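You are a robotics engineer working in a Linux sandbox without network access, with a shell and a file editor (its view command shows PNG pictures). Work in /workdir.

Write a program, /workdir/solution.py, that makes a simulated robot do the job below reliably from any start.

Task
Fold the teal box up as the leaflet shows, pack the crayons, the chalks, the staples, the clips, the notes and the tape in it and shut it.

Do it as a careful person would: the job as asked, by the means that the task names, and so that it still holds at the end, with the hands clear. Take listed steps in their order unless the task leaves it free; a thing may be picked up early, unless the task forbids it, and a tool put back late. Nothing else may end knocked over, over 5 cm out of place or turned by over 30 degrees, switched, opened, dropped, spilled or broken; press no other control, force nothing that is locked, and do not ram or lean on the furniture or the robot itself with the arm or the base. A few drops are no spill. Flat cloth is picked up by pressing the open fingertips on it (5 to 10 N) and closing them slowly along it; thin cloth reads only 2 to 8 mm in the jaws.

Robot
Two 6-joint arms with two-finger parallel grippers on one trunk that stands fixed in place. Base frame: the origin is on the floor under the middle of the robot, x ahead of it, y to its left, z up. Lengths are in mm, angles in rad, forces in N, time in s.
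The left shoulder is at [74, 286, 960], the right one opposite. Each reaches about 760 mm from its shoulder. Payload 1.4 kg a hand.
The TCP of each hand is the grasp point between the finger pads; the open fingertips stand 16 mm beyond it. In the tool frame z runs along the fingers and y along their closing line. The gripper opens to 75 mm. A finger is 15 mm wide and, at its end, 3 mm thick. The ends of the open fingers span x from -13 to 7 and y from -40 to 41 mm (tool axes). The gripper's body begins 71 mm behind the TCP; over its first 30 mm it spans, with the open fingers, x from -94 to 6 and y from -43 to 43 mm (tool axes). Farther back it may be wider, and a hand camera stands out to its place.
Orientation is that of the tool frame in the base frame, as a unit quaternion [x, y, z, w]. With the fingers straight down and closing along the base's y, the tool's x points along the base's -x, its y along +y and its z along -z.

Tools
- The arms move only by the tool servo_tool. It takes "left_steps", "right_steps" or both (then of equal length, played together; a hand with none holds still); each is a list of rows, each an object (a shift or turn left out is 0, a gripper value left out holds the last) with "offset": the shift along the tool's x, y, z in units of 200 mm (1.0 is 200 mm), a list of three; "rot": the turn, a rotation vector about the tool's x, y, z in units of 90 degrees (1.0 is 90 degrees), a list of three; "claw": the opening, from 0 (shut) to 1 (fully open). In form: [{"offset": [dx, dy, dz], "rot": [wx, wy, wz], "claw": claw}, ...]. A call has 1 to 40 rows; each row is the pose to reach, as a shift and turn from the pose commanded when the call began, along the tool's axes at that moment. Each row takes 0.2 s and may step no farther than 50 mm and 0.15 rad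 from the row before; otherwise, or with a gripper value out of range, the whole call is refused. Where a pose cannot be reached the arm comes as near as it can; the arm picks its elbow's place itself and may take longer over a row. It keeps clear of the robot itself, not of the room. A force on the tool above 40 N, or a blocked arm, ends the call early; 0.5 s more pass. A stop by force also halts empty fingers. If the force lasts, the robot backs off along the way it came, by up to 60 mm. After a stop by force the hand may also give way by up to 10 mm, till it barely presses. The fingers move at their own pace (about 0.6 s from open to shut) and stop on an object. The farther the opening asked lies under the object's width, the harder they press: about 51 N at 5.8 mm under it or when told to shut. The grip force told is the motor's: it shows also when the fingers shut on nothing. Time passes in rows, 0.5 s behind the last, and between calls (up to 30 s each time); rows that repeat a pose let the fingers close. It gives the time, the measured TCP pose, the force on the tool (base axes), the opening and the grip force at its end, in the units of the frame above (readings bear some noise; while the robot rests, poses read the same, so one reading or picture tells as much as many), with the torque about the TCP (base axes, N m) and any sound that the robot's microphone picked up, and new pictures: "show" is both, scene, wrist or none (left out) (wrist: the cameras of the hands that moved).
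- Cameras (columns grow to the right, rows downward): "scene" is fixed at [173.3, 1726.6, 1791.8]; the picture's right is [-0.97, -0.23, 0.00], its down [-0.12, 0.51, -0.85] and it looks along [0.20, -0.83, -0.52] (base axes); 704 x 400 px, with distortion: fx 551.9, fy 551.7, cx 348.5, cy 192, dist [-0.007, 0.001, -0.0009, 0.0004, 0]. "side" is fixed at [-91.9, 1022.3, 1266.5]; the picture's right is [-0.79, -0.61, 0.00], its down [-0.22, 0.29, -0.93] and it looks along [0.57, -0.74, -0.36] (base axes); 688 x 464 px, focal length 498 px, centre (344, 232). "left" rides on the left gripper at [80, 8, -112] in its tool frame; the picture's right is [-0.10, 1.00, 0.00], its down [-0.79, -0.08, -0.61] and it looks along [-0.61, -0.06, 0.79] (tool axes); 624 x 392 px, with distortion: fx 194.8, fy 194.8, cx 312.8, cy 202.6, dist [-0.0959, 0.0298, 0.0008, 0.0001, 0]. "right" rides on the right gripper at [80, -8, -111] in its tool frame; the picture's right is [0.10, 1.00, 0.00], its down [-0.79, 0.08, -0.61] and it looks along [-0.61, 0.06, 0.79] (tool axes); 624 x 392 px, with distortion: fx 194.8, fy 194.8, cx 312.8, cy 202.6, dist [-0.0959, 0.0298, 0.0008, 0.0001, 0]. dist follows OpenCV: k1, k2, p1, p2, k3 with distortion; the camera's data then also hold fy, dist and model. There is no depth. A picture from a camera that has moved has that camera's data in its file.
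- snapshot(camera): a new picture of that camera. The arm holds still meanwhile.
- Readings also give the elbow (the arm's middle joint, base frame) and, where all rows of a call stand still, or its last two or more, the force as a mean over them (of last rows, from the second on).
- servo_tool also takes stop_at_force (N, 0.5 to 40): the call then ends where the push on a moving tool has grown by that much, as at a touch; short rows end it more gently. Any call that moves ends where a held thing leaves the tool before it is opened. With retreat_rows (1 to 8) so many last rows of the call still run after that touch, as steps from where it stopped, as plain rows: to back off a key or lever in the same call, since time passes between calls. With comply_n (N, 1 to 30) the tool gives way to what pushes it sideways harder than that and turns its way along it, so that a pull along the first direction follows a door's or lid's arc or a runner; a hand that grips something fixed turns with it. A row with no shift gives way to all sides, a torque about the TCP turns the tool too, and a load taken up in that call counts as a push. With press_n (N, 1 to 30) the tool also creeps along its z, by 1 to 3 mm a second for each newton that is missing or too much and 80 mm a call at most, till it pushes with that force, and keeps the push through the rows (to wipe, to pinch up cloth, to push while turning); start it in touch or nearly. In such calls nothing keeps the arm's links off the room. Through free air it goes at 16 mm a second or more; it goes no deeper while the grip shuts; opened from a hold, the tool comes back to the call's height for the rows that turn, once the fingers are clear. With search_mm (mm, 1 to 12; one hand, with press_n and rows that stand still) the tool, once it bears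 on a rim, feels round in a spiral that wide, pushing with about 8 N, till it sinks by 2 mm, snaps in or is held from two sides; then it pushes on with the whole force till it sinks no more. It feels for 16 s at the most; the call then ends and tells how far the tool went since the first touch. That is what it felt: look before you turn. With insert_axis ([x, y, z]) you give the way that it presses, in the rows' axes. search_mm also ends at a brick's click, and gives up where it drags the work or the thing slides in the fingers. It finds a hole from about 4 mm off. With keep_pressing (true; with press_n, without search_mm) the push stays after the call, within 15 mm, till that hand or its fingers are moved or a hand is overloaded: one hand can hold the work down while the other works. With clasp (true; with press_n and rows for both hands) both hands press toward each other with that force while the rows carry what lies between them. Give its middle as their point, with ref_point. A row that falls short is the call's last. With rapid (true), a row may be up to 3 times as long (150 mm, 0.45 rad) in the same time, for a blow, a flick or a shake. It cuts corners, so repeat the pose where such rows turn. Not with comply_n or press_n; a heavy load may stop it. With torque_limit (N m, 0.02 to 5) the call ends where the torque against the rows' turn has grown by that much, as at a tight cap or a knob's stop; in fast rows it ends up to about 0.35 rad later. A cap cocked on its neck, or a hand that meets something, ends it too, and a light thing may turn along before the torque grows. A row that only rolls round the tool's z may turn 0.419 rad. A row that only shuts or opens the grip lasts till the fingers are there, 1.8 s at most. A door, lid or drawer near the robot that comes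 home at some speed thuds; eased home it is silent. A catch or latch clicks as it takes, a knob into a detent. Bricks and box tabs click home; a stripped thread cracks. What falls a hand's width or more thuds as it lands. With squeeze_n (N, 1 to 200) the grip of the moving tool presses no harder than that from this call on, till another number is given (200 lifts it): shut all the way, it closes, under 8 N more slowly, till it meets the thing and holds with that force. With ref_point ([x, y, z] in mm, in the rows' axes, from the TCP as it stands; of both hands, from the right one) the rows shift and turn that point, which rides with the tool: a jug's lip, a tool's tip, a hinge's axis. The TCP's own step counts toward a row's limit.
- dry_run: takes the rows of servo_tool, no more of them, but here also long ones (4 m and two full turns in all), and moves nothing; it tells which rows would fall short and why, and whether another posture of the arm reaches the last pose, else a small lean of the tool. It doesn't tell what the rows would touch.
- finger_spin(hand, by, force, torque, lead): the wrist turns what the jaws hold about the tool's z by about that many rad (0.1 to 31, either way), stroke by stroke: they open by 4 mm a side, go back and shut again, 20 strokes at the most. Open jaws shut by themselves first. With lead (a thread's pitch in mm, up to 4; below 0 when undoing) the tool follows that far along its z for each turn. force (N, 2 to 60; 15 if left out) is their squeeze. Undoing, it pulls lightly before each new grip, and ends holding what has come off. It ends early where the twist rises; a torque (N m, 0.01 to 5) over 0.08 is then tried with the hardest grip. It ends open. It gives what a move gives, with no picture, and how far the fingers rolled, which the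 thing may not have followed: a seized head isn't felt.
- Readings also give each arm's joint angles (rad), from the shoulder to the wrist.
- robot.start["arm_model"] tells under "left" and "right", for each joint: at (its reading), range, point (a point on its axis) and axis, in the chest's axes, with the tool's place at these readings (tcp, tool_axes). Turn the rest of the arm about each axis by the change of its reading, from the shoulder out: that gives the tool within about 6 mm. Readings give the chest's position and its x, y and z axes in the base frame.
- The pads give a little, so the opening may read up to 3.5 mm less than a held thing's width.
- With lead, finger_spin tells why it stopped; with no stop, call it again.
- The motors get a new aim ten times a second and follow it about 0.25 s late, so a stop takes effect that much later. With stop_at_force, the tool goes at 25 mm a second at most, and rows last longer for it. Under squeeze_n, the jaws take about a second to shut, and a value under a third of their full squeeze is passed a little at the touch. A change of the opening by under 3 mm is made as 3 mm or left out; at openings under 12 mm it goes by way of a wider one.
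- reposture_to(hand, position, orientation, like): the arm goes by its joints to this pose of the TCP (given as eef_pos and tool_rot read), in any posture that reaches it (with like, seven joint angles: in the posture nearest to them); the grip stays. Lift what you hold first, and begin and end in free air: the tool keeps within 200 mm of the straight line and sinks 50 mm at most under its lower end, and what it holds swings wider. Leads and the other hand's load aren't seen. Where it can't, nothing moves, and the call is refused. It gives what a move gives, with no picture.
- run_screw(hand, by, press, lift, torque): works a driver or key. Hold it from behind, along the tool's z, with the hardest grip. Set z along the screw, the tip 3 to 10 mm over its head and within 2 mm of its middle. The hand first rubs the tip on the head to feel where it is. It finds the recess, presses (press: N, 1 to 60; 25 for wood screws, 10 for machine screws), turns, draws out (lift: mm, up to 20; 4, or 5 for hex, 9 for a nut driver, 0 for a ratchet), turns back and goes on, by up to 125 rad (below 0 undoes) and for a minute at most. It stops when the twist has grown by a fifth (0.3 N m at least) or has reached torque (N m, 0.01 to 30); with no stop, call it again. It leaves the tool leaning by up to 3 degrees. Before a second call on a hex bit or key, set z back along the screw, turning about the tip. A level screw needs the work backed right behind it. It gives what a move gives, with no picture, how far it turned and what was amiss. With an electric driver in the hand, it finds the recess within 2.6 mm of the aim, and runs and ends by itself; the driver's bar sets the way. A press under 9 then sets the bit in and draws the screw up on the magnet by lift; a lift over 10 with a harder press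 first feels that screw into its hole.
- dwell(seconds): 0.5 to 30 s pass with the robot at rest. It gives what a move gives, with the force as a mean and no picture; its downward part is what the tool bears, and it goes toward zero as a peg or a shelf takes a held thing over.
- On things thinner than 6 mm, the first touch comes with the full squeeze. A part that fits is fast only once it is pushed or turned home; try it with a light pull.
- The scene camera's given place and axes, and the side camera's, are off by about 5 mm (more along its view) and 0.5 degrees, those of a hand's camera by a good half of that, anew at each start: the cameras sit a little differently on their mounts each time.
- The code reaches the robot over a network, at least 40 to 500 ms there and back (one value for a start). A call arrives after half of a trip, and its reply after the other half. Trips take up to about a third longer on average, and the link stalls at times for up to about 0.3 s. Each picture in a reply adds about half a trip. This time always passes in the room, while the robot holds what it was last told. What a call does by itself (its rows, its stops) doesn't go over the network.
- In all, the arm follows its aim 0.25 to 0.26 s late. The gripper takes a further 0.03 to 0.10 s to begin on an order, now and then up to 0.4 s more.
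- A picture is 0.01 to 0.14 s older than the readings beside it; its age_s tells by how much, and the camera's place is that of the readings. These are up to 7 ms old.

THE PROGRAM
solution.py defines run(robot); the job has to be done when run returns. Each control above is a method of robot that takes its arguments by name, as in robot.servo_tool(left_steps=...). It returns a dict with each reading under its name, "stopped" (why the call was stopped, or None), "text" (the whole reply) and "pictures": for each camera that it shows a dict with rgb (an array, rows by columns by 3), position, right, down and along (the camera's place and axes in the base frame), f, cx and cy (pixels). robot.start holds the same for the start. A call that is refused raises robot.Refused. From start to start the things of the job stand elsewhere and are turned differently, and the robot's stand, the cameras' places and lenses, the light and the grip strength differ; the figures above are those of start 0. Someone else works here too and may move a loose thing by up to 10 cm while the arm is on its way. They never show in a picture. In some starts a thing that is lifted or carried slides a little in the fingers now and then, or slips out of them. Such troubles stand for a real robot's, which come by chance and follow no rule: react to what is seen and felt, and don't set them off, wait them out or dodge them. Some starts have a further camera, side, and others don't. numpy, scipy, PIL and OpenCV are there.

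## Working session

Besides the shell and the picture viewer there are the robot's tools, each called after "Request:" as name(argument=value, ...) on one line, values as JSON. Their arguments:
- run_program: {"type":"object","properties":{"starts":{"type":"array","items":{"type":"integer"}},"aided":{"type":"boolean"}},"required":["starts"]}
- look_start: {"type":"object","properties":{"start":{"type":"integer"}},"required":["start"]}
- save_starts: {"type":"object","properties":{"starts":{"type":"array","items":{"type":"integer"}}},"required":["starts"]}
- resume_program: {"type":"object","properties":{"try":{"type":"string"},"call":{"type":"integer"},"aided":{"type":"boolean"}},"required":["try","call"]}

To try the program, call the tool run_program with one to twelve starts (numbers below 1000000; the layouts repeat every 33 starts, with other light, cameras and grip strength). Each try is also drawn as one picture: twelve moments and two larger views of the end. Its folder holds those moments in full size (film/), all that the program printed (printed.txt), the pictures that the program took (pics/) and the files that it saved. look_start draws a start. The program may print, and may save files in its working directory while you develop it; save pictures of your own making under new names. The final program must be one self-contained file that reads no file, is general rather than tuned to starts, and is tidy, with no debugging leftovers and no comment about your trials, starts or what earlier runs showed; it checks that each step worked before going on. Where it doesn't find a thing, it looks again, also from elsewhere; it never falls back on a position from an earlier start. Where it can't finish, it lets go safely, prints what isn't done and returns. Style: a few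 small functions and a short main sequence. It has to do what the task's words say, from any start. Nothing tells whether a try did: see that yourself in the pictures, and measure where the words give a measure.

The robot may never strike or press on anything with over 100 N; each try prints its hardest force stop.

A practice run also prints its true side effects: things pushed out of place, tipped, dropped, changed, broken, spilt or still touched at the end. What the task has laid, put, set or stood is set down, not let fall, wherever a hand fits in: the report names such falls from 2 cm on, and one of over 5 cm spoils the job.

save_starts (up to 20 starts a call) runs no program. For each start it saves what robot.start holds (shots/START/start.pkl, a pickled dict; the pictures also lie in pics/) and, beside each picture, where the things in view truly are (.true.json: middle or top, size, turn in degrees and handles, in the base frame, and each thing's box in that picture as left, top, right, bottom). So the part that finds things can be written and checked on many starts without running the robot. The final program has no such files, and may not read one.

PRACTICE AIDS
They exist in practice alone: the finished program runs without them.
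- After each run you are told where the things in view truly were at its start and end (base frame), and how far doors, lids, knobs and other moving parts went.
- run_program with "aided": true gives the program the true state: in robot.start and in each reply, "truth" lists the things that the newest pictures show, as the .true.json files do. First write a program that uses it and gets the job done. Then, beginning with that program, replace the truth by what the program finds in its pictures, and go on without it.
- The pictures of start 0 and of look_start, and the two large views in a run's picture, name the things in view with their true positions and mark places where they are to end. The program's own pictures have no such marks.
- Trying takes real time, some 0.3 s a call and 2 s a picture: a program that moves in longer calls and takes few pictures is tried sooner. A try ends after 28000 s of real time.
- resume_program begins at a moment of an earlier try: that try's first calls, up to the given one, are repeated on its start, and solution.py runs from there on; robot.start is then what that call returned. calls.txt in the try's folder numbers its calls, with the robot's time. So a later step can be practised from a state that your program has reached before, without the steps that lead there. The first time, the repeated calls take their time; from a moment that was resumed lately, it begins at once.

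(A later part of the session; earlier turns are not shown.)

```bash
cd /workdir; cat dbg.py harness.py ed.py lg.py dg1.py; ls runs | tail -40; nproc
```

```text
from sol import *
import sol
np.set_printoptions(precision=1,suppress=True,linewidth=200)
def overlay(v,frame,angles,sc=1.5,text=''):
    im=np.ascontiguousarray(cv2.resize(np.clip(v.rgb*1.5*(.7+.3*v.clear[...,None]),0,255).astype(np.uint8),None,fx=sc,fy=sc,interpolation=cv2.INTER_CUBIC)[:,:,::-1])
    for u in visible_rim(v,inv(v.pose)@frame@panel_frames(angles))[2]: cv2.circle(im,tuple(np.int32(((u+.5)*sc-.5)*8)),8,(0,0,255),-1,cv2.LINE_AA,3)
    cv2.putText(im,text,(5,20),0,.7,(0,255,255),2); return im
import pickle,time,sys
class Proxy:
    """counts calls, keeps truth"""
    def __init__(s,rb,n=0,T=None): s.rb=rb; s.start=rb.start; s.Refused=rb.Refused; s.n=n; s.T=T or {}; s.fresh={}; s.note(rb.start)
    def note(s,r):
        s.r=r
        if r.get('truth'): s.fresh={t['name'].replace('teal box ',''):t for t in r['truth']}; s.T.update(s.fresh)
    def __getattr__(s,f):
        def call(**k):
            r=getattr(s.rb,f)(**k); s.n+=1; s.note(r)
            ex=[l for l in r['text'].split('\n') if l and not l.startswith(('left_','right_','chest','time_s','left joints','right joints','stops so far'))]
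            if f=='servo_tool' and (ex or r['stopped']): print('  !',s.n,[e[:150] for e in ex])
            return r
        return call
    def ang(s):
        b=s.fresh.get('teal box'); sh=lambda k:''.join(w[0] for w in k.split()) if ' ' in k else k
        return ' '.join(f"{sh(k)}:{t['now']:.0f}" for k,t in s.fresh.items() if abs(t.get('now',0))>=1)+(f" box {b['centre'][0]:.0f},{b['centre'][1]:.0f},{b['centre'][2]:.0f} {b['yaw']:.0f} t{b['tilt']:.0f}" if b else '')
View.__getstate__=lambda s:{k:v for k,v in s.__dict__.items() if k in('pose','focal','centre','dist','clear')}
Job.__getstate__=lambda s:{k:v for k,v in s.__dict__.items() if k!='robot'}
SH=lambda k:''.join(w[0] for w in k.split()) if ' ' in k else k
_fit=sol.fit_box; LAST={}
def fit_box_(*a,**k):
    r=_fit(*a,**k); LAST[id(r[0])]=r; return r
sol.fit_box=fit_box_
_measure=sol.measure
def measure_(job,arm,view,*a,**k):
    before=job.frame; LAST.clear(); res=_measure(job,arm,view,*a,**k); ok=res is not None; rb=job.robot; r=LAST.get(id(job.frame)) or list(LAST.values())[-1]
    p=arm.tip()[:3,3]; d=apply(job.frame@inv(before),p)-p
    if VERB[0] or not ok: print(f"{rb.n} see{arm.name[0]} {'ok' if ok else 'BAD'} {r[3]:.2f}/{np.divide(*Coverage(view,r[0],r[1]).mismatch(r[1])):.2f} d{d}",*[f'{SH(k)}:{v:.0f}' for k,v in r[1].items() if abs(v)>2],'|',rb.ang())
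    cv2.imwrite(f'k_{rb.n:03d}_{arm.name}.jpg',overlay(view,r[0],r[1],1,f'{rb.n} see')); pickle.dump((view.pose,np.packbits(view.clear),before,r,dict(rb.T),arm.tip()),open(f'm_{rb.n:03d}.pkl','wb'))
    return res
sol.measure=measure=measure_; VERB=[1]
def keep(rb,cam,tag):
    r=rb.snapshot(camera=cam); im=np.ascontiguousarray(np.clip(r['pictures'][cam]['rgb'][:,:,::-1]*1.5,0,255).astype(np.uint8)); cv2.putText(im,f'{rb.n} {tag}',(5,20),0,.7,(0,255,255),2); cv2.imwrite(f'k_{rb.n:03d}_{cam}.jpg',im)
def trace(job,arm,tag,cam=None):
    if job is None or arm is None: return print('  ',tag)
    rb=job.robot
    if tag.startswith(('choose','arrange')): return print('  ',arm.name,tag)
    if TRACE[0]: keep(rb,cam or arm.name,tag)
    print(rb.n,tag,arm.name[0],job.local(arm)[:3,3],'F',arm.force@job.frame[:3,:3],'o',arm.opening,rb.ang() if TRACE[0] else '')
sol.trace=trace; TRACE=[1]
def mark(job,tag=''):
    rb=job.robot; pickle.dump((job,rb.n,rb.T),open(f'st_{rb.n}.pkl','wb')); print(f'== {rb.n} {tag}')
sol.mark=mark
def begin(robot,src=None):
    if not src: return Job(Proxy(robot))
    job,n,T=pickle.load(open(f'/workdir/runs/{src[0]}/st_{src[1]}.pkl','rb')); job.robot=Proxy(robot,n,T)
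    if getattr(job,'airspace',None) is None: stub_map(job,283,(545,-195,40),(700,330))
    job.__dict__.setdefault('things',{}); job.__dict__.setdefault('packed',[])
    if type(robot).__name__=='Mock': robot.sync(job)
    return job

def lag(job,arm,tag=''):
    arm.note(job.robot.dwell(seconds=0.5)); a,b=arm.tip(),arm.tip(arm.joints); print(job.robot.n,'lag',tag,arm.name,(a-b)[:3,3],np.degrees(rotvec(a[:3,:3]@b[:3,:3].T)))

def stub_map(job,edge,board,leaf):
    g=np.dstack([*np.mgrid[:250,:350]*4+MAP_CORNER[:,None,None],np.zeros((250,350))])
    q=apply(inv(on_table(*board)),g); bad=(abs(q[...,0])<105)&(abs(q[...,1])<130)|(g[...,0]>leaf[0])&(g[...,1]>leaf[1])
    job.edge=edge; job.clearing=cv2.distanceTransform(np.uint8(~bad),cv2.DIST_L2,5)*4
    job.airspace=cv2.distanceTransform(np.uint8(~((g[...,0]>leaf[0])&(g[...,1]>leaf[1]))),cv2.DIST_L2,5)*4

def full(robot,src=None,steps=None):
    """whole job with a log file; prints a short summary"""
    import builtins,traceback,io
    out=sys.stdout; sys.stdout=log=open('log.txt','w',buffering=1); notes=[]; t0=time.time()
    def wrapstep(name):
        f=getattr(sol,name)
        def g(job,*a,**k):
            n=job.robot.n; print(f'#### {n} {name}',*[x for x in a if isinstance(x,str)]); r=f(job,*a,**k)
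            if name in TOP: notes.append(f'{name[:9]}:{job.robot.n}'); mark(job,name)
            return r
        setattr(sol,name,g)
    TOP=('get_bearings','fold_sides','fold_front','lock_wall','fold_back','pack_all','shut_lid')
    for name in TOP+('crease','fold_ear','raise_wall','pack','recover','seek','roll_flap','lower_lid'): wrapstep(name)
    try:
        if src or steps:
            job=begin(robot,src); job.__dict__.setdefault('clicks',0)
            for st in steps: sol.persist(job,getattr(sol,st) if isinstance(st,str) else st)
        else: sol.run(Proxy(robot))
    except Exception: traceback.print_exc(file=log)
    sys.stdout=out; log.close(); L=open('log.txt').read().split('\n')
    print(*notes,f'{time.time()-t0:.0f}s stops',sum('stopped in' in l for l in L),'BAD',sum(' BAD ' in l for l in L)); print(L[-2][:200])
import os; os.environ["OMP_NUM_THREADS"]=os.environ["OPENBLAS_NUM_THREADS"]="1"
import sys; sys.path.insert(0,'/workdir')
from dbg import *
def run(robot): full(robot)
def sub(f,a,b,n=1):
    f='/workdir/src/'+f; s=open(f).read(); assert s.count(a)>=1,(f,a); assert n==0 or s.count(a)==1,('many',a); open(f,'w').write(s.replace(a,b))
def swap(f,start,end,new):
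    f='/workdir/src/'+f; s=open(f).read(); a=s.index(start); b=s.index(end,a+1) if end else len(s); open(f,'w').write(s[:a]+new+s[b:])
"""lg.py RUN from to : compact view of a log"""
import sys,re,glob
f=glob.glob(f'/workdir/runs/{sys.argv[1]}/log.txt')[0]; a=int(sys.argv[2]) if len(sys.argv)>2 else 0; b=int(sys.argv[3]) if len(sys.argv)>3 else 9999; n=0; full=len(sys.argv)>4
for l in open(f):
    l=l.rstrip(); m=re.match(r'(?:== |#### |  ! )?(\d+) ',l)
    if m: n=int(m[1])
    if not a<=n<=b or l.startswith('== '): continue
    if ' see' in l and ' ok ' in l and not full:
        d=[float(x) for x in re.search(r'd\[(.*?)\]',l)[1].split()]
        est,tr=l.split(']')[1].split('|'); E=dict(x.split(':') for x in est.split()); T=dict(x.split(':') for x in tr.replace('llw','lw').replace('rlw','rw').replace('lf:','tuck:').split() if ':' in x)
        off=[f'{k}:{E.get(k,0)}/{v}' for k,v in T.items() if abs(float(E.get(k,0))-float(v))>5]
        l=f"{l.split(' d[')[0]} d{round(sum(x*x for x in d)**.5)} {' '.join(off)}"
    l=re.sub(r'\b\w+:(89|90|91)\b ?','',l) if not full else l
    l=l.replace('the force on the tool passed its limit at','F').replace('(the readings are from after the stop); the commanded pose is now the mea','')
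    print(re.sub(r' +',' ',l)[:170])
from dbg import *
import sol,glob
sol.trace=lambda *a:None
def load(run,n):
    ns=sorted(int(f.split('_')[-1][:-4]) for f in glob.glob(f'runs/{run}/st_*.pkl')); k=max(x for x in ns if x<=n)
    job=pickle.load(open(f'runs/{run}/st_{k}.pkl','rb'))[0]
    ms=sorted(int(f.split('_')[-1][:-4]) for f in glob.glob(f'runs/{run}/m_*.pkl')); k=max(x for x in ms if x<=n)
    m=pickle.load(open(f'runs/{run}/m_{k:03d}.pkl','rb')); job.frame,job.angles=m[3][0],m[3][1]; job.tip=m[5]; return job
def report(arm,T,push,tag):
    q=arm.solve(T)[0]; g=arm.give(q,np.array(push,float)); a=np.clip(q+g,arm.low+.006,arm.high-.006); d=apart(arm.tip(q),arm.tip(a))
    print(tag,'off %.0f mm %.0f deg'%d,'give',np.degrees(g),'clip',np.degrees(q+g-a),'d',(arm.tip(a)-arm.tip(q))[:3,3],'lean %.0f'%np.degrees(np.arccos(-T[2,2])),'at',T[:3,3])
if __name__=='__main__':
  for run,n,tag in (('089_start17',260,'blocked'),('089_start17',328,'ok'),('089_start1',389,'blocked'),('089_start9',371,'blocked?'),('089_start9',400,'ok'),('089_start0',300,'ok'),('089_start3',271,'ok'),('089_start4',362,'ok'),('089_start5',368,'ok'),('089_start30',279,'ok'),('089_start14',331,'ok')):
    job=load(run,n); T=shift(0,0,-70)@job.tip; report(job.right,T,(0,0,-21),f'{run} {tag}')
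  for run,n in (('089_start0',586),('089_start0',616),('089_start0',645),('089_start0',662),('089_start4',702),('089_start4',750),('089_start0',422),('089_start0',517)):
    job=load(run,n); T=shift(0,0,-45)@job.tip; report(job.left,T,(0,0,-25),f'{run} {n}')
075_start15
076_start15
077_start15
078_start15
079_start15
080_start15
081_start15
082_start15
083_start15
084_start0
084_start1
084_start2
085_start0
085_start1
085_start4
085_start8
085_start9
086_start1
086_start2
086_start8
087_start0
087_start1
087_start2
087_start3
087_start5
087_start8
088_start1
088_start2
088_start8
089_start0
089_start1
089_start14
089_start17
089_start28
089_start3
089_start30
089_start4
089_start5
089_start9
090_start2
2
```

```bash
cd /workdir; ls runs/083_start15 | head -60; cat runs/083_start15/printed.txt | cut -c1-220 | tail -40; cat mont.py; python3 lg.py 087_start8 700 2000 | tail -50
```

```text
calls.txt
film
film.png
k_733_right.jpg
k_735_right.jpg
k_737_right.jpg
k_739_right.jpg
k_742_right.jpg
k_744_right.jpg
k_747_right.jpg
k_749_right.jpg
k_751_right.jpg
k_753_right.jpg
k_755_left.jpg
k_758_left.jpg
k_761_left.jpg
k_764_left.jpg
k_767_left.jpg
k_770_left.jpg
k_773_left.jpg
m_755.pkl
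m_758.pkl
m_761.pkl
m_764.pkl
m_767.pkl
m_770.pkl
m_773.pkl
pics
printed.txt
solution.py
st_740.pkl
733 [-58  73  12   0] [ 1.4 -1.8 -1.4] W [-0.5 -0.   3.2] [-0.6  9.7 17.3] r [  4.5 -68.3  49.2] F [ -1.7 -13.4   1. ] o 48.0 wt:89 fw:90 iw:90 lid:68 lf:112 bw:91 lfe:90 lbe:93 box 364,46,741 -16 t0
735 [-58  62  12   0] [ 0.7 -1.9 -5.4] W [-0.9  0.3  3.4] [-1.3  9.9 20.1] r [  3.8 -68.4  34.2] F [ -1.5 -12.2   0.7] o 48.0 wt:89 fw:89 iw:90 lf:118 lid:76 bw:91 lfe:90 lbe:94 box 364,46,741 -16 t0
737 [-58  53  12   0] [ 1.4 -1.  -2.3] W [-0.4  0.2  3.6] [-0.5 10.4 24.9] r [  4.5 -67.5  28.3] F [ -1.6 -13.4   3. ] o 47.1 fw:89 iw:90 wt:89 lf:129 lid:82 bw:91 lfe:90 lbe:94 box 364,46,741 -16 t0
739 [-75  55   0   0] [-2.3 -1.1 -1.6] W [-1.2  3.3  2.4] [-0.5  1.7 24.4] r [  0.8 -84.6  31. ] F [ 0.5  1.3 -1.3] o 48.0 fw:89 wt:88 iw:91 lf:94 lid:84 bw:90 lfe:90 lbe:90 box 364,46,741 -16 t0
== 740 
742 home [-0.8  0.8 25.9] r [   2.  -129.1  106.8] F [-0.7  0.4 -1.2] o 48.0 lid:95 bw:87 lbe:89 wt:88 rbe:89 llw:88 lf:85 fw:89 box 364,46,741 -16 t0
744 home [-0.7  7.  27.1] r [   2.  -129.1  106.8] F [ 0.4  0.6 -2.2] o 48.0 lid:92 bw:91 lbe:90 wt:88 rbe:90 lf:88 llw:88 fw:89 box 364,46,741 -16 t0
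747 off r [   2.6 -128.8  107.1] F [ 0.6  0.6 -1.2] o 48.0 wt:88 lid:92 fw:89 lf:88 iw:91 bw:87 lfe:90 lbe:89 box 364,46,741 -16 t0
749 wait r [   2.6 -128.8  107.1] F [ 0.6  0.6 -1.2] o 48.0 wt:88 fw:89 lid:92 lf:88 iw:91 bw:87 lfe:90 lbe:89 box 364,46,741 -16 t0
751 wait r [   2.6 -128.8  107.1] F [ 0.6  0.6 -1.2] o 48.0 wt:88 fw:89 lid:92 lf:88 iw:91 bw:87 lfe:90 lbe:89 box 364,46,741 -16 t0
753 wait r [   2.6 -128.8  107.1] F [ 0.6  0.6 -1.2] o 48.0 wt:88 fw:89 lid:92 lf:88 iw:91 bw:87 lfe:90 lbe:89 box 364,46,741 -16 t0
755 seel BAD 0.85/0.11 d[-0.  0. -0.] fw:90 wt:90 iw:90 bw:90 lid:85 tuck:90 rs:90 rfe:90 rbe:91 rw:95 ls:90 lfe:90 lbe:91 lw:88 | wt:88 fw:89 lid:92 lf:88 iw:91 bw:87 lbe:89 rbe:89 box 364,46,741 -16 t0
758 seel BAD 0.96/0.14 d[-0.  0. -0.] fw:90 wt:90 iw:90 bw:90 lid:88 tuck:90 rs:90 rfe:90 rbe:91 rw:95 ls:90 lfe:90 lbe:91 lw:88 | wt:88 fw:89 lf:88 iw:91 lid:92 bw:87 llw:88 lbe:89 box 364,46,741 -16 t0
761 seel BAD 0.80/0.14 d[-0.  0. -0.] fw:90 wt:90 iw:90 bw:90 lid:84 tuck:90 rs:90 rfe:90 rbe:91 rw:95 ls:90 lfe:90 lbe:91 lw:88 | wt:88 fw:89 lf:88 lid:92 iw:91 bw:87 llw:88 lbe:89 box 364,46,741 -16 t0
764 seel BAD 0.87/0.11 d[-0.  0. -0.] fw:90 wt:90 iw:90 bw:90 lid:89 tuck:90 rs:90 rfe:90 rbe:91 rw:95 ls:90 lfe:90 lbe:91 lw:88 | wt:88 fw:89 lf:88 iw:91 lid:92 bw:87 llw:88 lbe:89 box 364,46,741 -16 t0
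767 seel BAD 0.77/0.15 d[-0.  0. -0.] fw:90 wt:90 iw:90 bw:90 lid:88 tuck:90 rs:90 rfe:90 rbe:91 rw:95 ls:90 lfe:90 lbe:91 lw:88 | wt:88 fw:89 lf:88 iw:91 lid:92 rlw:94 rs:90 llw:88 box 364,46,741 -16 t0
770 seel BAD 0.95/0.12 d[-0.  0. -0.] fw:90 wt:90 iw:90 bw:90 lid:87 tuck:90 rs:90 rfe:90 rbe:91 rw:95 ls:90 lfe:90 lbe:91 lw:88 | wt:88 fw:89 lf:88 iw:91 lid:92 rlw:94 rs:90 llw:88 box 364,46,741 -16 t0
773 seel BAD 0.63/0.14 d[-0.  0. -0.] fw:90 wt:90 iw:90 bw:90 lid:85 tuck:90 rs:90 rfe:90 rbe:91 rw:95 ls:90 lfe:90 lbe:91 lw:88 | wt:88 fw:89 lf:88 iw:91 lid:92 rlw:94 rs:90 llw:88 box 364,46,741 -16 t0
Traceback (most recent call last):
  File "solution.py", line 20, in run
    job.angles.update({'back wall':90,'lid':90,'tuck':90}); look(job,W,{'lid':(30,92)}); mark(job)
                                                            ~~~~^^^^^^^^^^^^^^^^^^^^^^^
  File "/workdir/sol.py", line 777, in look
    overview(job, arm, spans)
    ~~~~~~~~^^^^^^^^^^^^^^^^^
  File "/workdir/sol.py", line 770, in overview
    raise Failed('the box was lost from sight')
sol.Failed: the box was lost from sight
import sys,glob,cv2,numpy as np
d=(glob.glob('/workdir/runs/'+sys.argv[1])+sorted(glob.glob('/workdir/runs/'+sys.argv[1]+'*'))[-1:])[0]; pat=sys.argv[2] if len(sys.argv)>2 else 'k_*'; n=int(sys.argv[3]) if len(sys.argv)>3 else 3; sc=float(sys.argv[4]) if len(sys.argv)>4 else 1
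fs=sorted(sum((glob.glob(d+'/'+p+'.[pj][np]g') for p in pat.split(',')),[])); ims=[cv2.resize(cv2.imread(f),(int(624*sc),int(392*sc)),interpolation=cv2.INTER_AREA if sc<1 else cv2.INTER_CUBIC) for f in fs]
while len(ims)%n: ims.append(ims[0]*0)
cv2.imwrite('/workdir/v/a.png',np.vstack([np.hstack(ims[i:i+n]) for i in range(0,len(ims),n)])); print(d,len(fs))
#### 1074 lower_lid
 right choose hold [ 1.5 -70.6 28.6] [-0.2 0.9 -0.4] hands 92 walls 12 room 0.39
1077 seer ok 0.73/0.03 d8 tuck:65/25
1085 iron [ 3. -9.8 7.2] l [ 3. 23.8 71.5] F [-0.6 3.1 14.4] o 70.0 wt:88 lid:73 lf:25 bw:88 box 326,46,741 0 t0
1089 tuck [-2.3 -0.4 -0.8] r [ -0.8 -66.9 50.8] F [ 0.1 -10.6 1.1] o 46.4 lf:24 wt:88 lid:87 box 326,46,741 0 t0
1091 tuck [-0.4 0.3 -1.8] r [ 1.1 -66.2 38.9] F [ -2.3 -10.7 1. ] o 46.4 lf:24 wt:88 lid:87 box 326,46,741 0 t0
1093 tuck [1.8 1.1 0.6] r [ 3.3 -66.4 34.2] F [-1.6 -9.3 1.8] o 46.4 lf:23 wt:88 lid:87 box 326,47,741 0 t0
1095 tuck [ 1.1 -0.5 -0.9] r [ 2.6 -84. 33.7] F [-1. 0.7 -1.7] o 46.0 lf:19 wt:88 lid:87 box 326,47,741 0 t0
1098 home l [ 3.4 18.2 52. ] F [ 0.8 6. 26.9] o 69.8 lf:-22 wt:88 rlw:103 box 326,47,741 0 t0
1105 seer BAD 0.65/0.05 d[-0. 0. -0.] bw:57 lid:44 tuck:64 rbe:86 rw:101 lbe:85 lw:104 | lf:3 lid:54 llw:103 rlw:103 wt:88 box 326,47,741 0 t0
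1108 seer ok 0.67/0.02 d9 tuck:65/3 lid:23/54
 evidence 24 by 20
1111 seer BAD 0.23/1.71 d[ 0. -0. 0.] bw:70 lid:23 tuck:61 rw:99 lbe:88 lw:103 | lf:3 llw:103 lid:54 wt:88 box 326,47,741 0 t0
1114 seer BAD 0.68/0.07 d[ 0. -0. 0.] bw:68 lid:29 tuck:64 rw:100 lbe:88 lw:103 | lf:3 llw:103 lid:54 wt:88 lbe:87 box 326,47,741 0 t0
1117 seer BAD 0.69/0.07 d[ 0. -0. 0.] bw:68 lid:30 tuck:64 rw:100 lbe:88 lw:103 | lf:3 llw:103 lid:54 wt:88 lbe:87 box 326,47,741 0 t0
1120 seer BAD 0.69/0.06 d[ 0. -0. 0.] bw:68 lid:30 tuck:64 rw:100 lbe:88 lw:103 | lf:3 llw:103 lid:54 wt:88 lbe:87 box 326,47,741 0 t0
 left choose 22
#### 1121 lower_lid
 right choose hold [ 1.5 -70.6 28.6] [-0.2 0.9 -0.4] hands 92 walls 12 room 0.39
1124 seer ok 0.63/0.02 d6 tuck:63/3
1132 iron [-2.7 -4.5 2.5] l [-2.7 29.1 66.7] F [ 0.9 1.9 15.9] o 69.8 wt:88 lid:81 bw:86 box 326,47,741 0 t0
1136 tuck [-3.3 0.9 -1.3] r [ -1.8 -65.6 50.3] F [ 0.4 -10. 0. ] o 46.4 wt:88 lid:88 box 326,47,741 0 t0
1138 tuck [-0.8 2. -1.3] r [ 0.7 -64.5 39.3] F [ -2. -11.8 2.1] o 46.4 wt:88 lid:88 box 326,48,741 0 t0
1140 tuck [ 1.9 2.7 -1.5] r [ 3.4 -64.8 32.2] F [-2.2 -9.3 1.9] o 46.4 wt:88 lid:88 box 326,48,741 0 t0
1142 tuck [ 4.4 -0.2 1.4] r [ 5.9 -83.7 36. ] F [ 0.5 1. -1.7] o 46.0 wt:88 lid:88 box 326,48,741 0 t0
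1145 home l [-1.5 21.3 51.1] F [-0.2 7.2 26.6] o 69.6 lf:-40 wt:88 box 326,48,741 0 t0
1152 seer BAD 0.57/0.05 d[0. 0. 0.] bw:42 lid:58 tuck:64 rbe:88 rw:99 lbe:86 lw:103 | lf:-4 lid:55 llw:103 rlw:103 wt:88 box 326,48,741 0 t0
1155 seer ok 0.69/0.03 d9 tuck:64/-4 lid:6/55
 evidence 6 by 17
1158 seer ok 0.69/0.03 d2 tuck:64/-4 lid:7/55
 evidence 6 by 28
 left choose 21
#### 1159 lower_lid
 right choose hold [ 1.5 -70.6 28.6] [-0.2 0.9 -0.4] hands 132 walls 12 room 0.39
1162 seer ok 0.72/0.02 d5 tuck:60/-4
1170 iron [-4. 3. -2.3] l [-4. 36.6 61.9] F [ 1.4 2.6 11.7] o 70.0 wt:88 lid:70 lf:-4 box 326,48,741 0 t0
1174 tuck [ 0.3 -6. -7.7] r [ 1.8 -72.5 43.9] F [ 0.6 -14. 1.2] o 46.6 wt:88 lid:68 lf:-4 box 326,40,741 0 t0
1176 tuck [ 0.2 -2.3 -5.1] r [ 1.7 -68.8 35.5] F [ -2.7 -11.7 0.9] o 46.4 wt:88 lid:76 lf:-15 box 328,44,741 1 t0
1178 tuck [ 2.8 -1.5 -4.5] r [ 4.3 -69. 29.1] F [ -3.1 -11.2 1.9] o 46.2 wt:88 lid:81 lf:-28 box 328,44,741 1 t0
1180 tuck [ 2.3 -0.7 -1.6] r [ 3.8 -84.2 33.1] F [ 0.5 -0. -1.8] o 46.0 wt:88 lid:83 lf:-23 box 328,44,741 1 t0
1183 home l [-2.8 28.7 51.6] F [-0.1 8.5 27.4] o 69.4 lf:-32 wt:88 llw:103 box 328,44,741 1 t0
1190 seer BAD 0.54/0.06 d[ 0. -0. 0.] bw:54 lid:46 tuck:64 rw:99 lbe:88 lw:102 | lf:-4 lid:55 llw:103 rlw:103 wt:88 box 328,44,741 1 t0
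1193 seer ok 0.67/0.03 d9 tuck:64/-4 lid:7/55
 evidence 6 by 15
1196 seer BAD 0.66/0.03 d[0. 0. 0.] bw:83 lid:7 tuck:64 rw:100 lw:101 | lf:-4 lid:55 rlw:103 llw:103 wt:88 box 328,44,741 1 t0
1199 seer BAD 0.72/0.08 d[0. 0. 0.] bw:54 lid:46 tuck:64 rw:99 lw:101 | lf:-4 llw:103 lid:55 ls:92 wt:88 lbe:88 box 328,44,741 1 t0
1202 seer BAD 0.71/0.08 d[0. 0. 0.] bw:54 lid:46 tuck:64 rw:99 lw:101 | lf:-4 llw:103 lid:55 wt:88 ls:92 lbe:88 box 328,44,741 1 t0
1205 seer BAD 0.70/0.07 d[0. 0. 0.] bw:58 lid:41 tuck:64 rw:99 lw:101 | lf:-4 llw:103 lid:55 wt:88 ls:92 lbe:88 box 328,44,741 1 t0
Given up, as the lid would not stay shut. Not done: shutting the lid.
#### 1205 recover
```

```bash
cd /workdir; python3 mont.py 083_start15 'k_733*,k_737*,k_747*,k_755*,k_758*,k_764*' 3 0.9; cp v/a.png v/b.png; python3 lg.py 089_start3 830 900 | cut -c1-170 | head -40; python3 lg.py 089_start9 900 2000 | grep -n -A14 lower_lid | head -40
```

```text
/workdir/runs/083_start15 6
830 seel ok 0.88/0.01 d10 /82 /97
834 set [ 0.1 -3.6 3.6] l [60.1 1.2 30.4] F [-2.3 2. 6.9] o 41.8 rbe:88 iw:97 wt:82 bw:27 lbe:83 box 371,7,741 19 t0
#### 838 shut_lid
 left choose hold [ 0. -75. 42.] cost 11 hands 34 walls 37 own 3
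#### 839 lower_lid
842 seer ok 0.89/0.03 d11 /82 /97
850 iron [ 3.6 -6.1 2.9] l [ 3.6 27.8 67.8] F [-0.2 3.5 11.7] o 69.8 wt:82 lid:65 iw:97 lf:74 box 370,8,741 19 t0
854 seer BAD 0.75/0.17 d[-0. -0. -0.] lid:61 tuck:73 rbe:88 rw:104 lbe:82 lw:103 | lid:65 wt:82 lf:74 iw:97 llw:103 box 370,8,741 19 t0
857 tuck [ 0.1 -10.3 6.2] r [ 0.1 -78.1 55.5] F [ 0.3 -14.5 6.1] o 19.1 lf:71 wt:82 lid:79 iw:97 box 370,8,741 19 t0
859 tuck [ 0.6 -9. 13.5] r [ 0.6 -75.9 53.8] F [ -1.7 -14.9 10.1] o 19.1 lf:66 wt:82 lid:83 iw:97 bw:86 box 370,8,741 20 t0
861 tuck [-0.9 -3. -1.4] r [ -0.9 -83.8 61.9] F [-0.8 -0.3 -1.4] o 19.8 lf:64 wt:82 lid:81 iw:97 bw:88 box 370,9,741 20 t0
868 seer ok 0.87/0.07 d8 /82 /97
 evidence 36 by 21
871 seer ok 0.68/0.02 d12 tuck:72/64 lid:57/48 /82 /97
 evidence 60 by 20
874 seer ok 0.90/0.02 d12 lid:55/48 /82 /97
 evidence 60 by 47
 left choose hold [ 0. -75. 42.] cost 13 hands 32 walls 37 own 3
#### 874 lower_lid
877 seer ok 0.83/0.01 d7 /82 /97
885 iron [ 6.6 -9.1 3.2] l [ 2.8 24.8 68.6] F [-1.7 4.3 12.7] o 69.8 wt:82 lid:70 iw:97 lf:64 box 370,9,741 20 t0
889 seer ok 0.71/0.03 d3 lid:72/81 /82 /97 lbe:84/90
892 tuck [ -0. -10.8 2.5] r [ -0. -78.6 51.8] F [ 0.5 -13.7 2.7] o 19.1 lf:58 wt:82 lid:84 iw:97 bw:88 box 370,9,741 19 t0
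894 tuck [ -0.4 -10.1 9.7] r [ -0.4 -77. 50. ] F [ -0.7 -15.3 8.5] o 19.1 lf:55 wt:82 lid:86 iw:97 bw:86 box 370,10,741 20 t0
896 tuck [-0.4 -2.3 -1.7] r [ -0.4 -83.2 61.6] F [ 0.9 -0.1 -1.3] o 19.8 lf:54 wt:82 lid:85 iw:97 bw:87 box 370,10,741 20 t0
32:#### 993 lower_lid
33-996 seer ok 0.76/0.02 d2 
34-1004 iron [-3.9 -4.2 5.3] l [-0.1 29.7 70.8] F [-0.1 2.4 15. ] o 69.4 wt:86 iw:93 lid:67 lf:68 box 422,192,741 -22 t0
35-1008 seer BAD 0.66/0.10 d[-0. 0. 0.] lid:64 tuck:65 rbe:84 rw:104 lbe:84 lw:104 | lid:68 lf:68 wt:86 iw:93 llw:103 box 422,192,741 -22 t0
36-1011 tuck [ 4.3 50.1 43.5] r [ 4.3 -17.8 92.8] F [-0.1 -2.1 0.8] o 19.5 lid:82 wt:86 lf:57 iw:93 box 421,191,741 -23 t0
37-1013 tuck [ 4.3 52. 46. ] r [ 4.3 -14.9 86.3] F [ 0.9 -2.8 3.8] o 19.5 lid:82 wt:86 lf:57 iw:93 llw:103 box 421,190,741 -23 t0
38-1015 tuck [-1.1 -0.6 -2.1] r [ -1.1 -81.4 61.2] F [ 1. 2.4 -2.7] o 19.5 lf:50 wt:86 lid:84 iw:93 box 421,190,741 -23 t0
39-1022 seer BAD 0.37/0.27 d[-0. 0. 0.] bw:26 lid:54 tuck:66 rbe:84 rw:104 lbe:84 lw:104 | lf:54 llw:103 lid:50 wt:86 lbe:86 iw:93 box 421,190,741 -23 t0
40-1025 seer BAD 0.45/0.73 d[-0. 0. 0.] bw:77 rbe:84 rw:104 lbe:84 lw:104 | lf:54 llw:103 lid:50 wt:86 lbe:86 iw:93 box 421,190,741 -23 t0
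41-1028 seer ok 0.73/0.03 d3 tuck:31/54 lid:72/50
42- evidence 72 by 13
43-1031 seer ok 0.71/0.03 d2 tuck:32/54 lid:71/50
44- evidence 72 by 36
45- left choose hold [ 0. -75. 42.] cost 16 hands 26 walls 27 own 3
46:#### 1031 lower_lid
47-1034 seer ok 0.72/0.01 d4 tuck:32/54
48-1042 iron [-3.5 -7.7 4.3] l [ 0.4 26.2 69.7] F [ 0.6 0.8 13.3] o 69.4 wt:86 lid:73 iw:93 lf:55 box 421,190,741 -23 t0
49-1046 seer BAD 0.56/0.06 d[ 0. -0. 0.] lid:74 tuck:32 rbe:85 rw:104 lbe:85 lw:103 | lid:84 lf:53 wt:86 iw:93 box 421,190,741 -23 t0
50-1049 tuck [ 5. 50.7 44.5] r [ 5. -17.2 93.8] F [-0.6 -4.3 1.1] o 19.5 lid:83 wt:86 lf:53 iw:93 box 421,190,741 -23 t0
51-1051 tuck [ 6.1 48.9 46.1] r [ 6.1 -17.9 86.5] F [-1.7 -5.8 4.5] o 19.4 lid:84 wt:86 lf:50 iw:93 llw:103 box 421,190,741 -22 t0
52-1053 tuck [ 0.2 -0.8 -2.8] r [ 0.2 -81.6 60.5] F [ 1.3 3.5 -0.8] o 19.5 lf:45 wt:86 lid:84 iw:93 box 421,190,741 -22 t0
53-1060 seer ok 0.71/0.02 d3 tuck:33/54 lid:72/51
54- evidence 72 by 22
55-1063 seer ok 0.69/0.01 d2 tuck:33/54 lid:72/51
56- evidence 72 by 33
57- left choose hold [ -0. -75. 42.] cost 16 hands 26 walls 28 own 3
58:#### 1063 lower_lid
59-1066 seer ok 0.71/0.01 d6 tuck:33/54
60-1074 iron [-4.4 -9.2 5.6] l [-0.6 24.7 71. ] F [-0.1 1.6 14.7] o 69.6 wt:86 lid:73 iw:93 lf:56 box 421,190,741 -22 t0
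61-1078 seer BAD 0.54/0.06 d[ 0. 0. -0.] lid:74 tuck:33 rbe:87 rw:103 lbe:85 lw:103 | lid:84 lf:53 wt:86 iw:93 llw:103 box 421,190,741 -22 t0
62-1081 tuck [ 5.1 50.3 43.2] r [ 5.1 -17.5 92.5] F [-1.7 -3. 0.2] o 19.5 lid:83 wt:86 lf:52 iw:93 llw:103 box 421,189,741 -22 t0
63-1083 tuck [ 4.7 48.1 45.6] r [ 4.7 -18.7 85.9] F [-1.1 -6.7 4.4] o 19.4 lid:86 wt:86 lf:44 bw:88 iw:93 llw:103 box 421,189,741 -22 t0
64-1085 tuck [-3.2 -1.5 -2.7] r [ -3.2 -82.4 60.6] F [ 0.6 2.4 -1.5] o 19.5 lf:42 wt:86 lid:85 iw:93 box 421,189,741 -22 t0
65-1092 seer BAD 0.22/1.09 d[ 0. 0. -0.] bw:84 lid:88 rbe:87 rw:103 lbe:85 lw:103 | lf:54 llw:103 lid:51 wt:86 lbe:86 iw:93 box 421,189,741 -22 t0
66-1095 seer ok 0.67/0.02 d3 tuck:32/54 lid:72/51
67- evidence 72 by 20
68-1098 seer BAD 0.17/0.62 d[-0. 0. 0.] bw:28 lid:74 tuck:29 rbe:87 rw:104 lbe:86 lw:103 | lf:54 llw:103 lid:51 wt:86 lbe:86 iw:93 box 421,189,741 -22 t0
69-1101 seer BAD 0.00/0.37 d[-0. 0. 0.] bw:29 lid:78 tuck:66 rbe:87 rw:104 lbe:86 lw:103 | lf:54 llw:103 lid:51 wt:86 lbe:86 iw:93 box 421,189,741 -22 t0
70-1104 seer BAD 0.00/0.37 d[-0. 0. 0.] bw:29 lid:78 tuck:66 rbe:87 rw:104 lbe:86 lw:103 | lf:54 llw:103 lid:51 wt:86 lbe:86 iw:93 box 421,189,741 -22 t0
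71-1107 seer BAD 0.25/0.57 d[-0. 0. 0.] bw:35 lid:72 tuck:30 rbe:87 rw:104 lbe:86 lw:103 | lf:54 llw:103 lid:51 wt:86 lbe:86 iw:93 box 421,189,741 -22 t0
```

View /workdir/v/b.png

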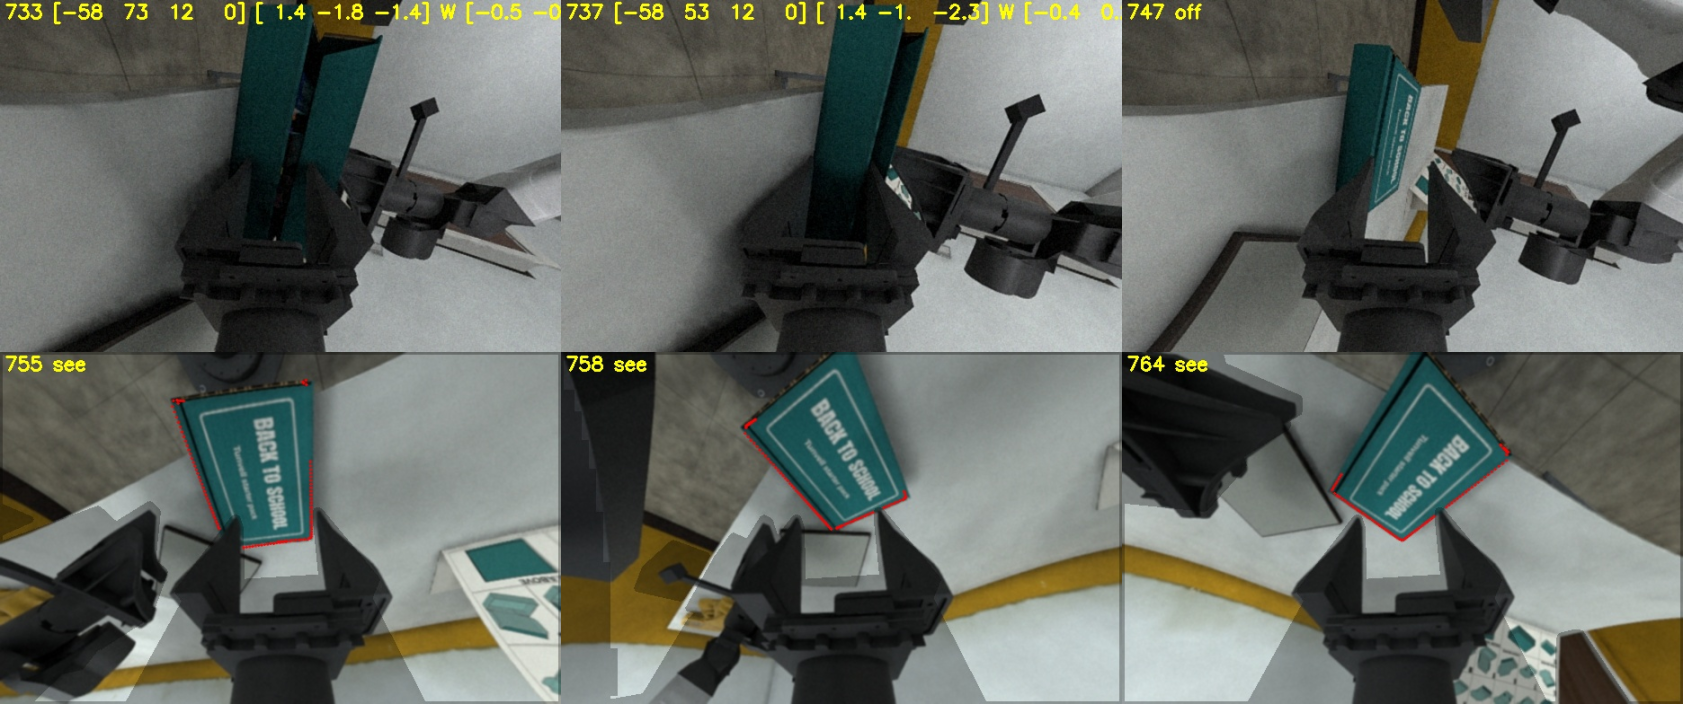

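```bash
cd /workdir; python3 mont.py 089_start3 'k_854*,k_889*,k_868*' 3 0.9; cp v/a.png v/b.png; python3 mont.py 089_start9 'k_1008*,k_1022*,k_1028*' 3 0.9; python3 -c "
import cv2,numpy as np
cv2.imwrite('v/c.png',np.vstack([cv2.imread('v/b.png'),cv2.imread('v/a.png')]))"; ls runs/089_start3/pics | tail -12; ls runs/083_start15/pics | tail -20; ls runs/082_start15 | head -50; cat mis.py | head -30
```

```text
/workdir/runs/089_start3 3
/workdir/runs/089_start9 3
978_right.json
978_right.png
986_left.json
986_left.png
991_right.json
991_right.png
994_right.json
994_right.png
996_right.json
996_right.png
998_right.json
998_right.png
833_right.json
833_right.png
835_right.json
835_right.png
837_right.json
837_right.png
839_left.json
839_left.png
842_left.json
842_left.png
845_left.json
845_left.png
848_left.json
848_left.png
852_left.json
852_left.png
855_left.json
855_left.png
858_left.json
858_left.png
calls.txt
film
film.png
k_578_left.jpg
k_585_left.jpg
k_588_left.jpg
k_596_left.jpg
k_599_left.jpg
k_602_left.jpg
k_609_left.jpg
k_620_right.jpg
k_640_right.jpg
k_657_right.jpg
k_674_right.jpg
k_691_right.jpg
k_708_right.jpg
k_719_right.jpg
k_726_left.jpg
k_728_left.jpg
k_730_right.jpg
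k_732_right.jpg
k_734_right.jpg
k_736_right.jpg
k_738_right.jpg
k_740_right.jpg
k_742_right.jpg
k_744_right.jpg
k_746_right.jpg
m_578.pkl
m_585.pkl
m_588.pkl
m_596.pkl
m_599.pkl
m_602.pkl
m_609.pkl
m_620.pkl
m_640.pkl
m_657.pkl
m_674.pkl
m_691.pkl
m_708.pkl
m_719.pkl
pics
printed.txt
solution.py
st_599.pkl
st_627.pkl
st_647.pkl
st_664.pkl
st_681.pkl
import sys,json,glob; from dbg import *
from PIL import Image
def load(run,n):
    P,clear,before,r,T,tip=pickle.load(open(f'runs/{run}/m_{n:03d}.pkl','rb'))
    cam=glob.glob(f'runs/{run}/k_{n:03d}_*.jpg')[0].split('_')[-1][:-4]
    fs=sorted(glob.glob(f'runs/{run}/pics/*_{cam}.json')); best=None
    for f in fs:
        j=json.load(open(f)); d=norm(np.array(j['position'])-P[:3,3])
        j['rgb']=np.array(Image.open(f[:-5]+'.png').convert('RGB')); 
        if d<60:
            k=cv2.imread(glob.glob(f'runs/{run}/k_{n:03d}_*.jpg')[0])[:,:,::-1].astype(float); e=np.median(abs(k-np.clip(j['rgb']*1.5,0,255)))+abs(k-np.clip(j['rgb']*1.5,0,255)).mean()
            if best is None or e<best[0]: best=e,j
    v=View(best[1]); v.pose=P; v.clear=np.unpackbits(clear)[:v.teal.size].reshape(v.teal.shape); return v,before,r,T,tip
def show(v,frame,angles):
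    c=Coverage(v,frame); px=np.argwhere(v.clear[::4,::4])[:,::-1]*4; d,e=cast(c.camera@panel_frames(angles),c.rays)
    im=overlay(v,frame,angles,1); print(np.divide(*c.mismatch(angles)))
    for p in px[c.other&e]: cv2.circle(im,tuple(map(int,p)),1,(0,255,255),-1)
    for p in px[c.teal&np.isinf(d)&c.near]: cv2.circle(im,tuple(map(int,p)),1,(255,0,255),-1)
    panels,flat,pix,nr=visible_rim(v,c.camera@panel_frames(angles)); good=teal_edges(v,pix,nr,2)[1]
    for p in pix[good]: cv2.circle(im,tuple(map(int,p)),1,(0,255,0),-1)
    return im
if __name__=='__main__':
    ims=[]
    for a in sys.argv[1:]:
        run,n=a.split(':'); run=glob.glob(f'runs/{run}*')[0][5:]; v,before,r,T,tip=load(run,int(n)); ims.append(show(v,r[0],r[1]))
    ims+=[ims[0]*0]*(len(ims)%2); cv2.imwrite('v/a.png',np.vstack([np.hstack(ims[i:i+2]) for i in range(0,len(ims),2)]))
```

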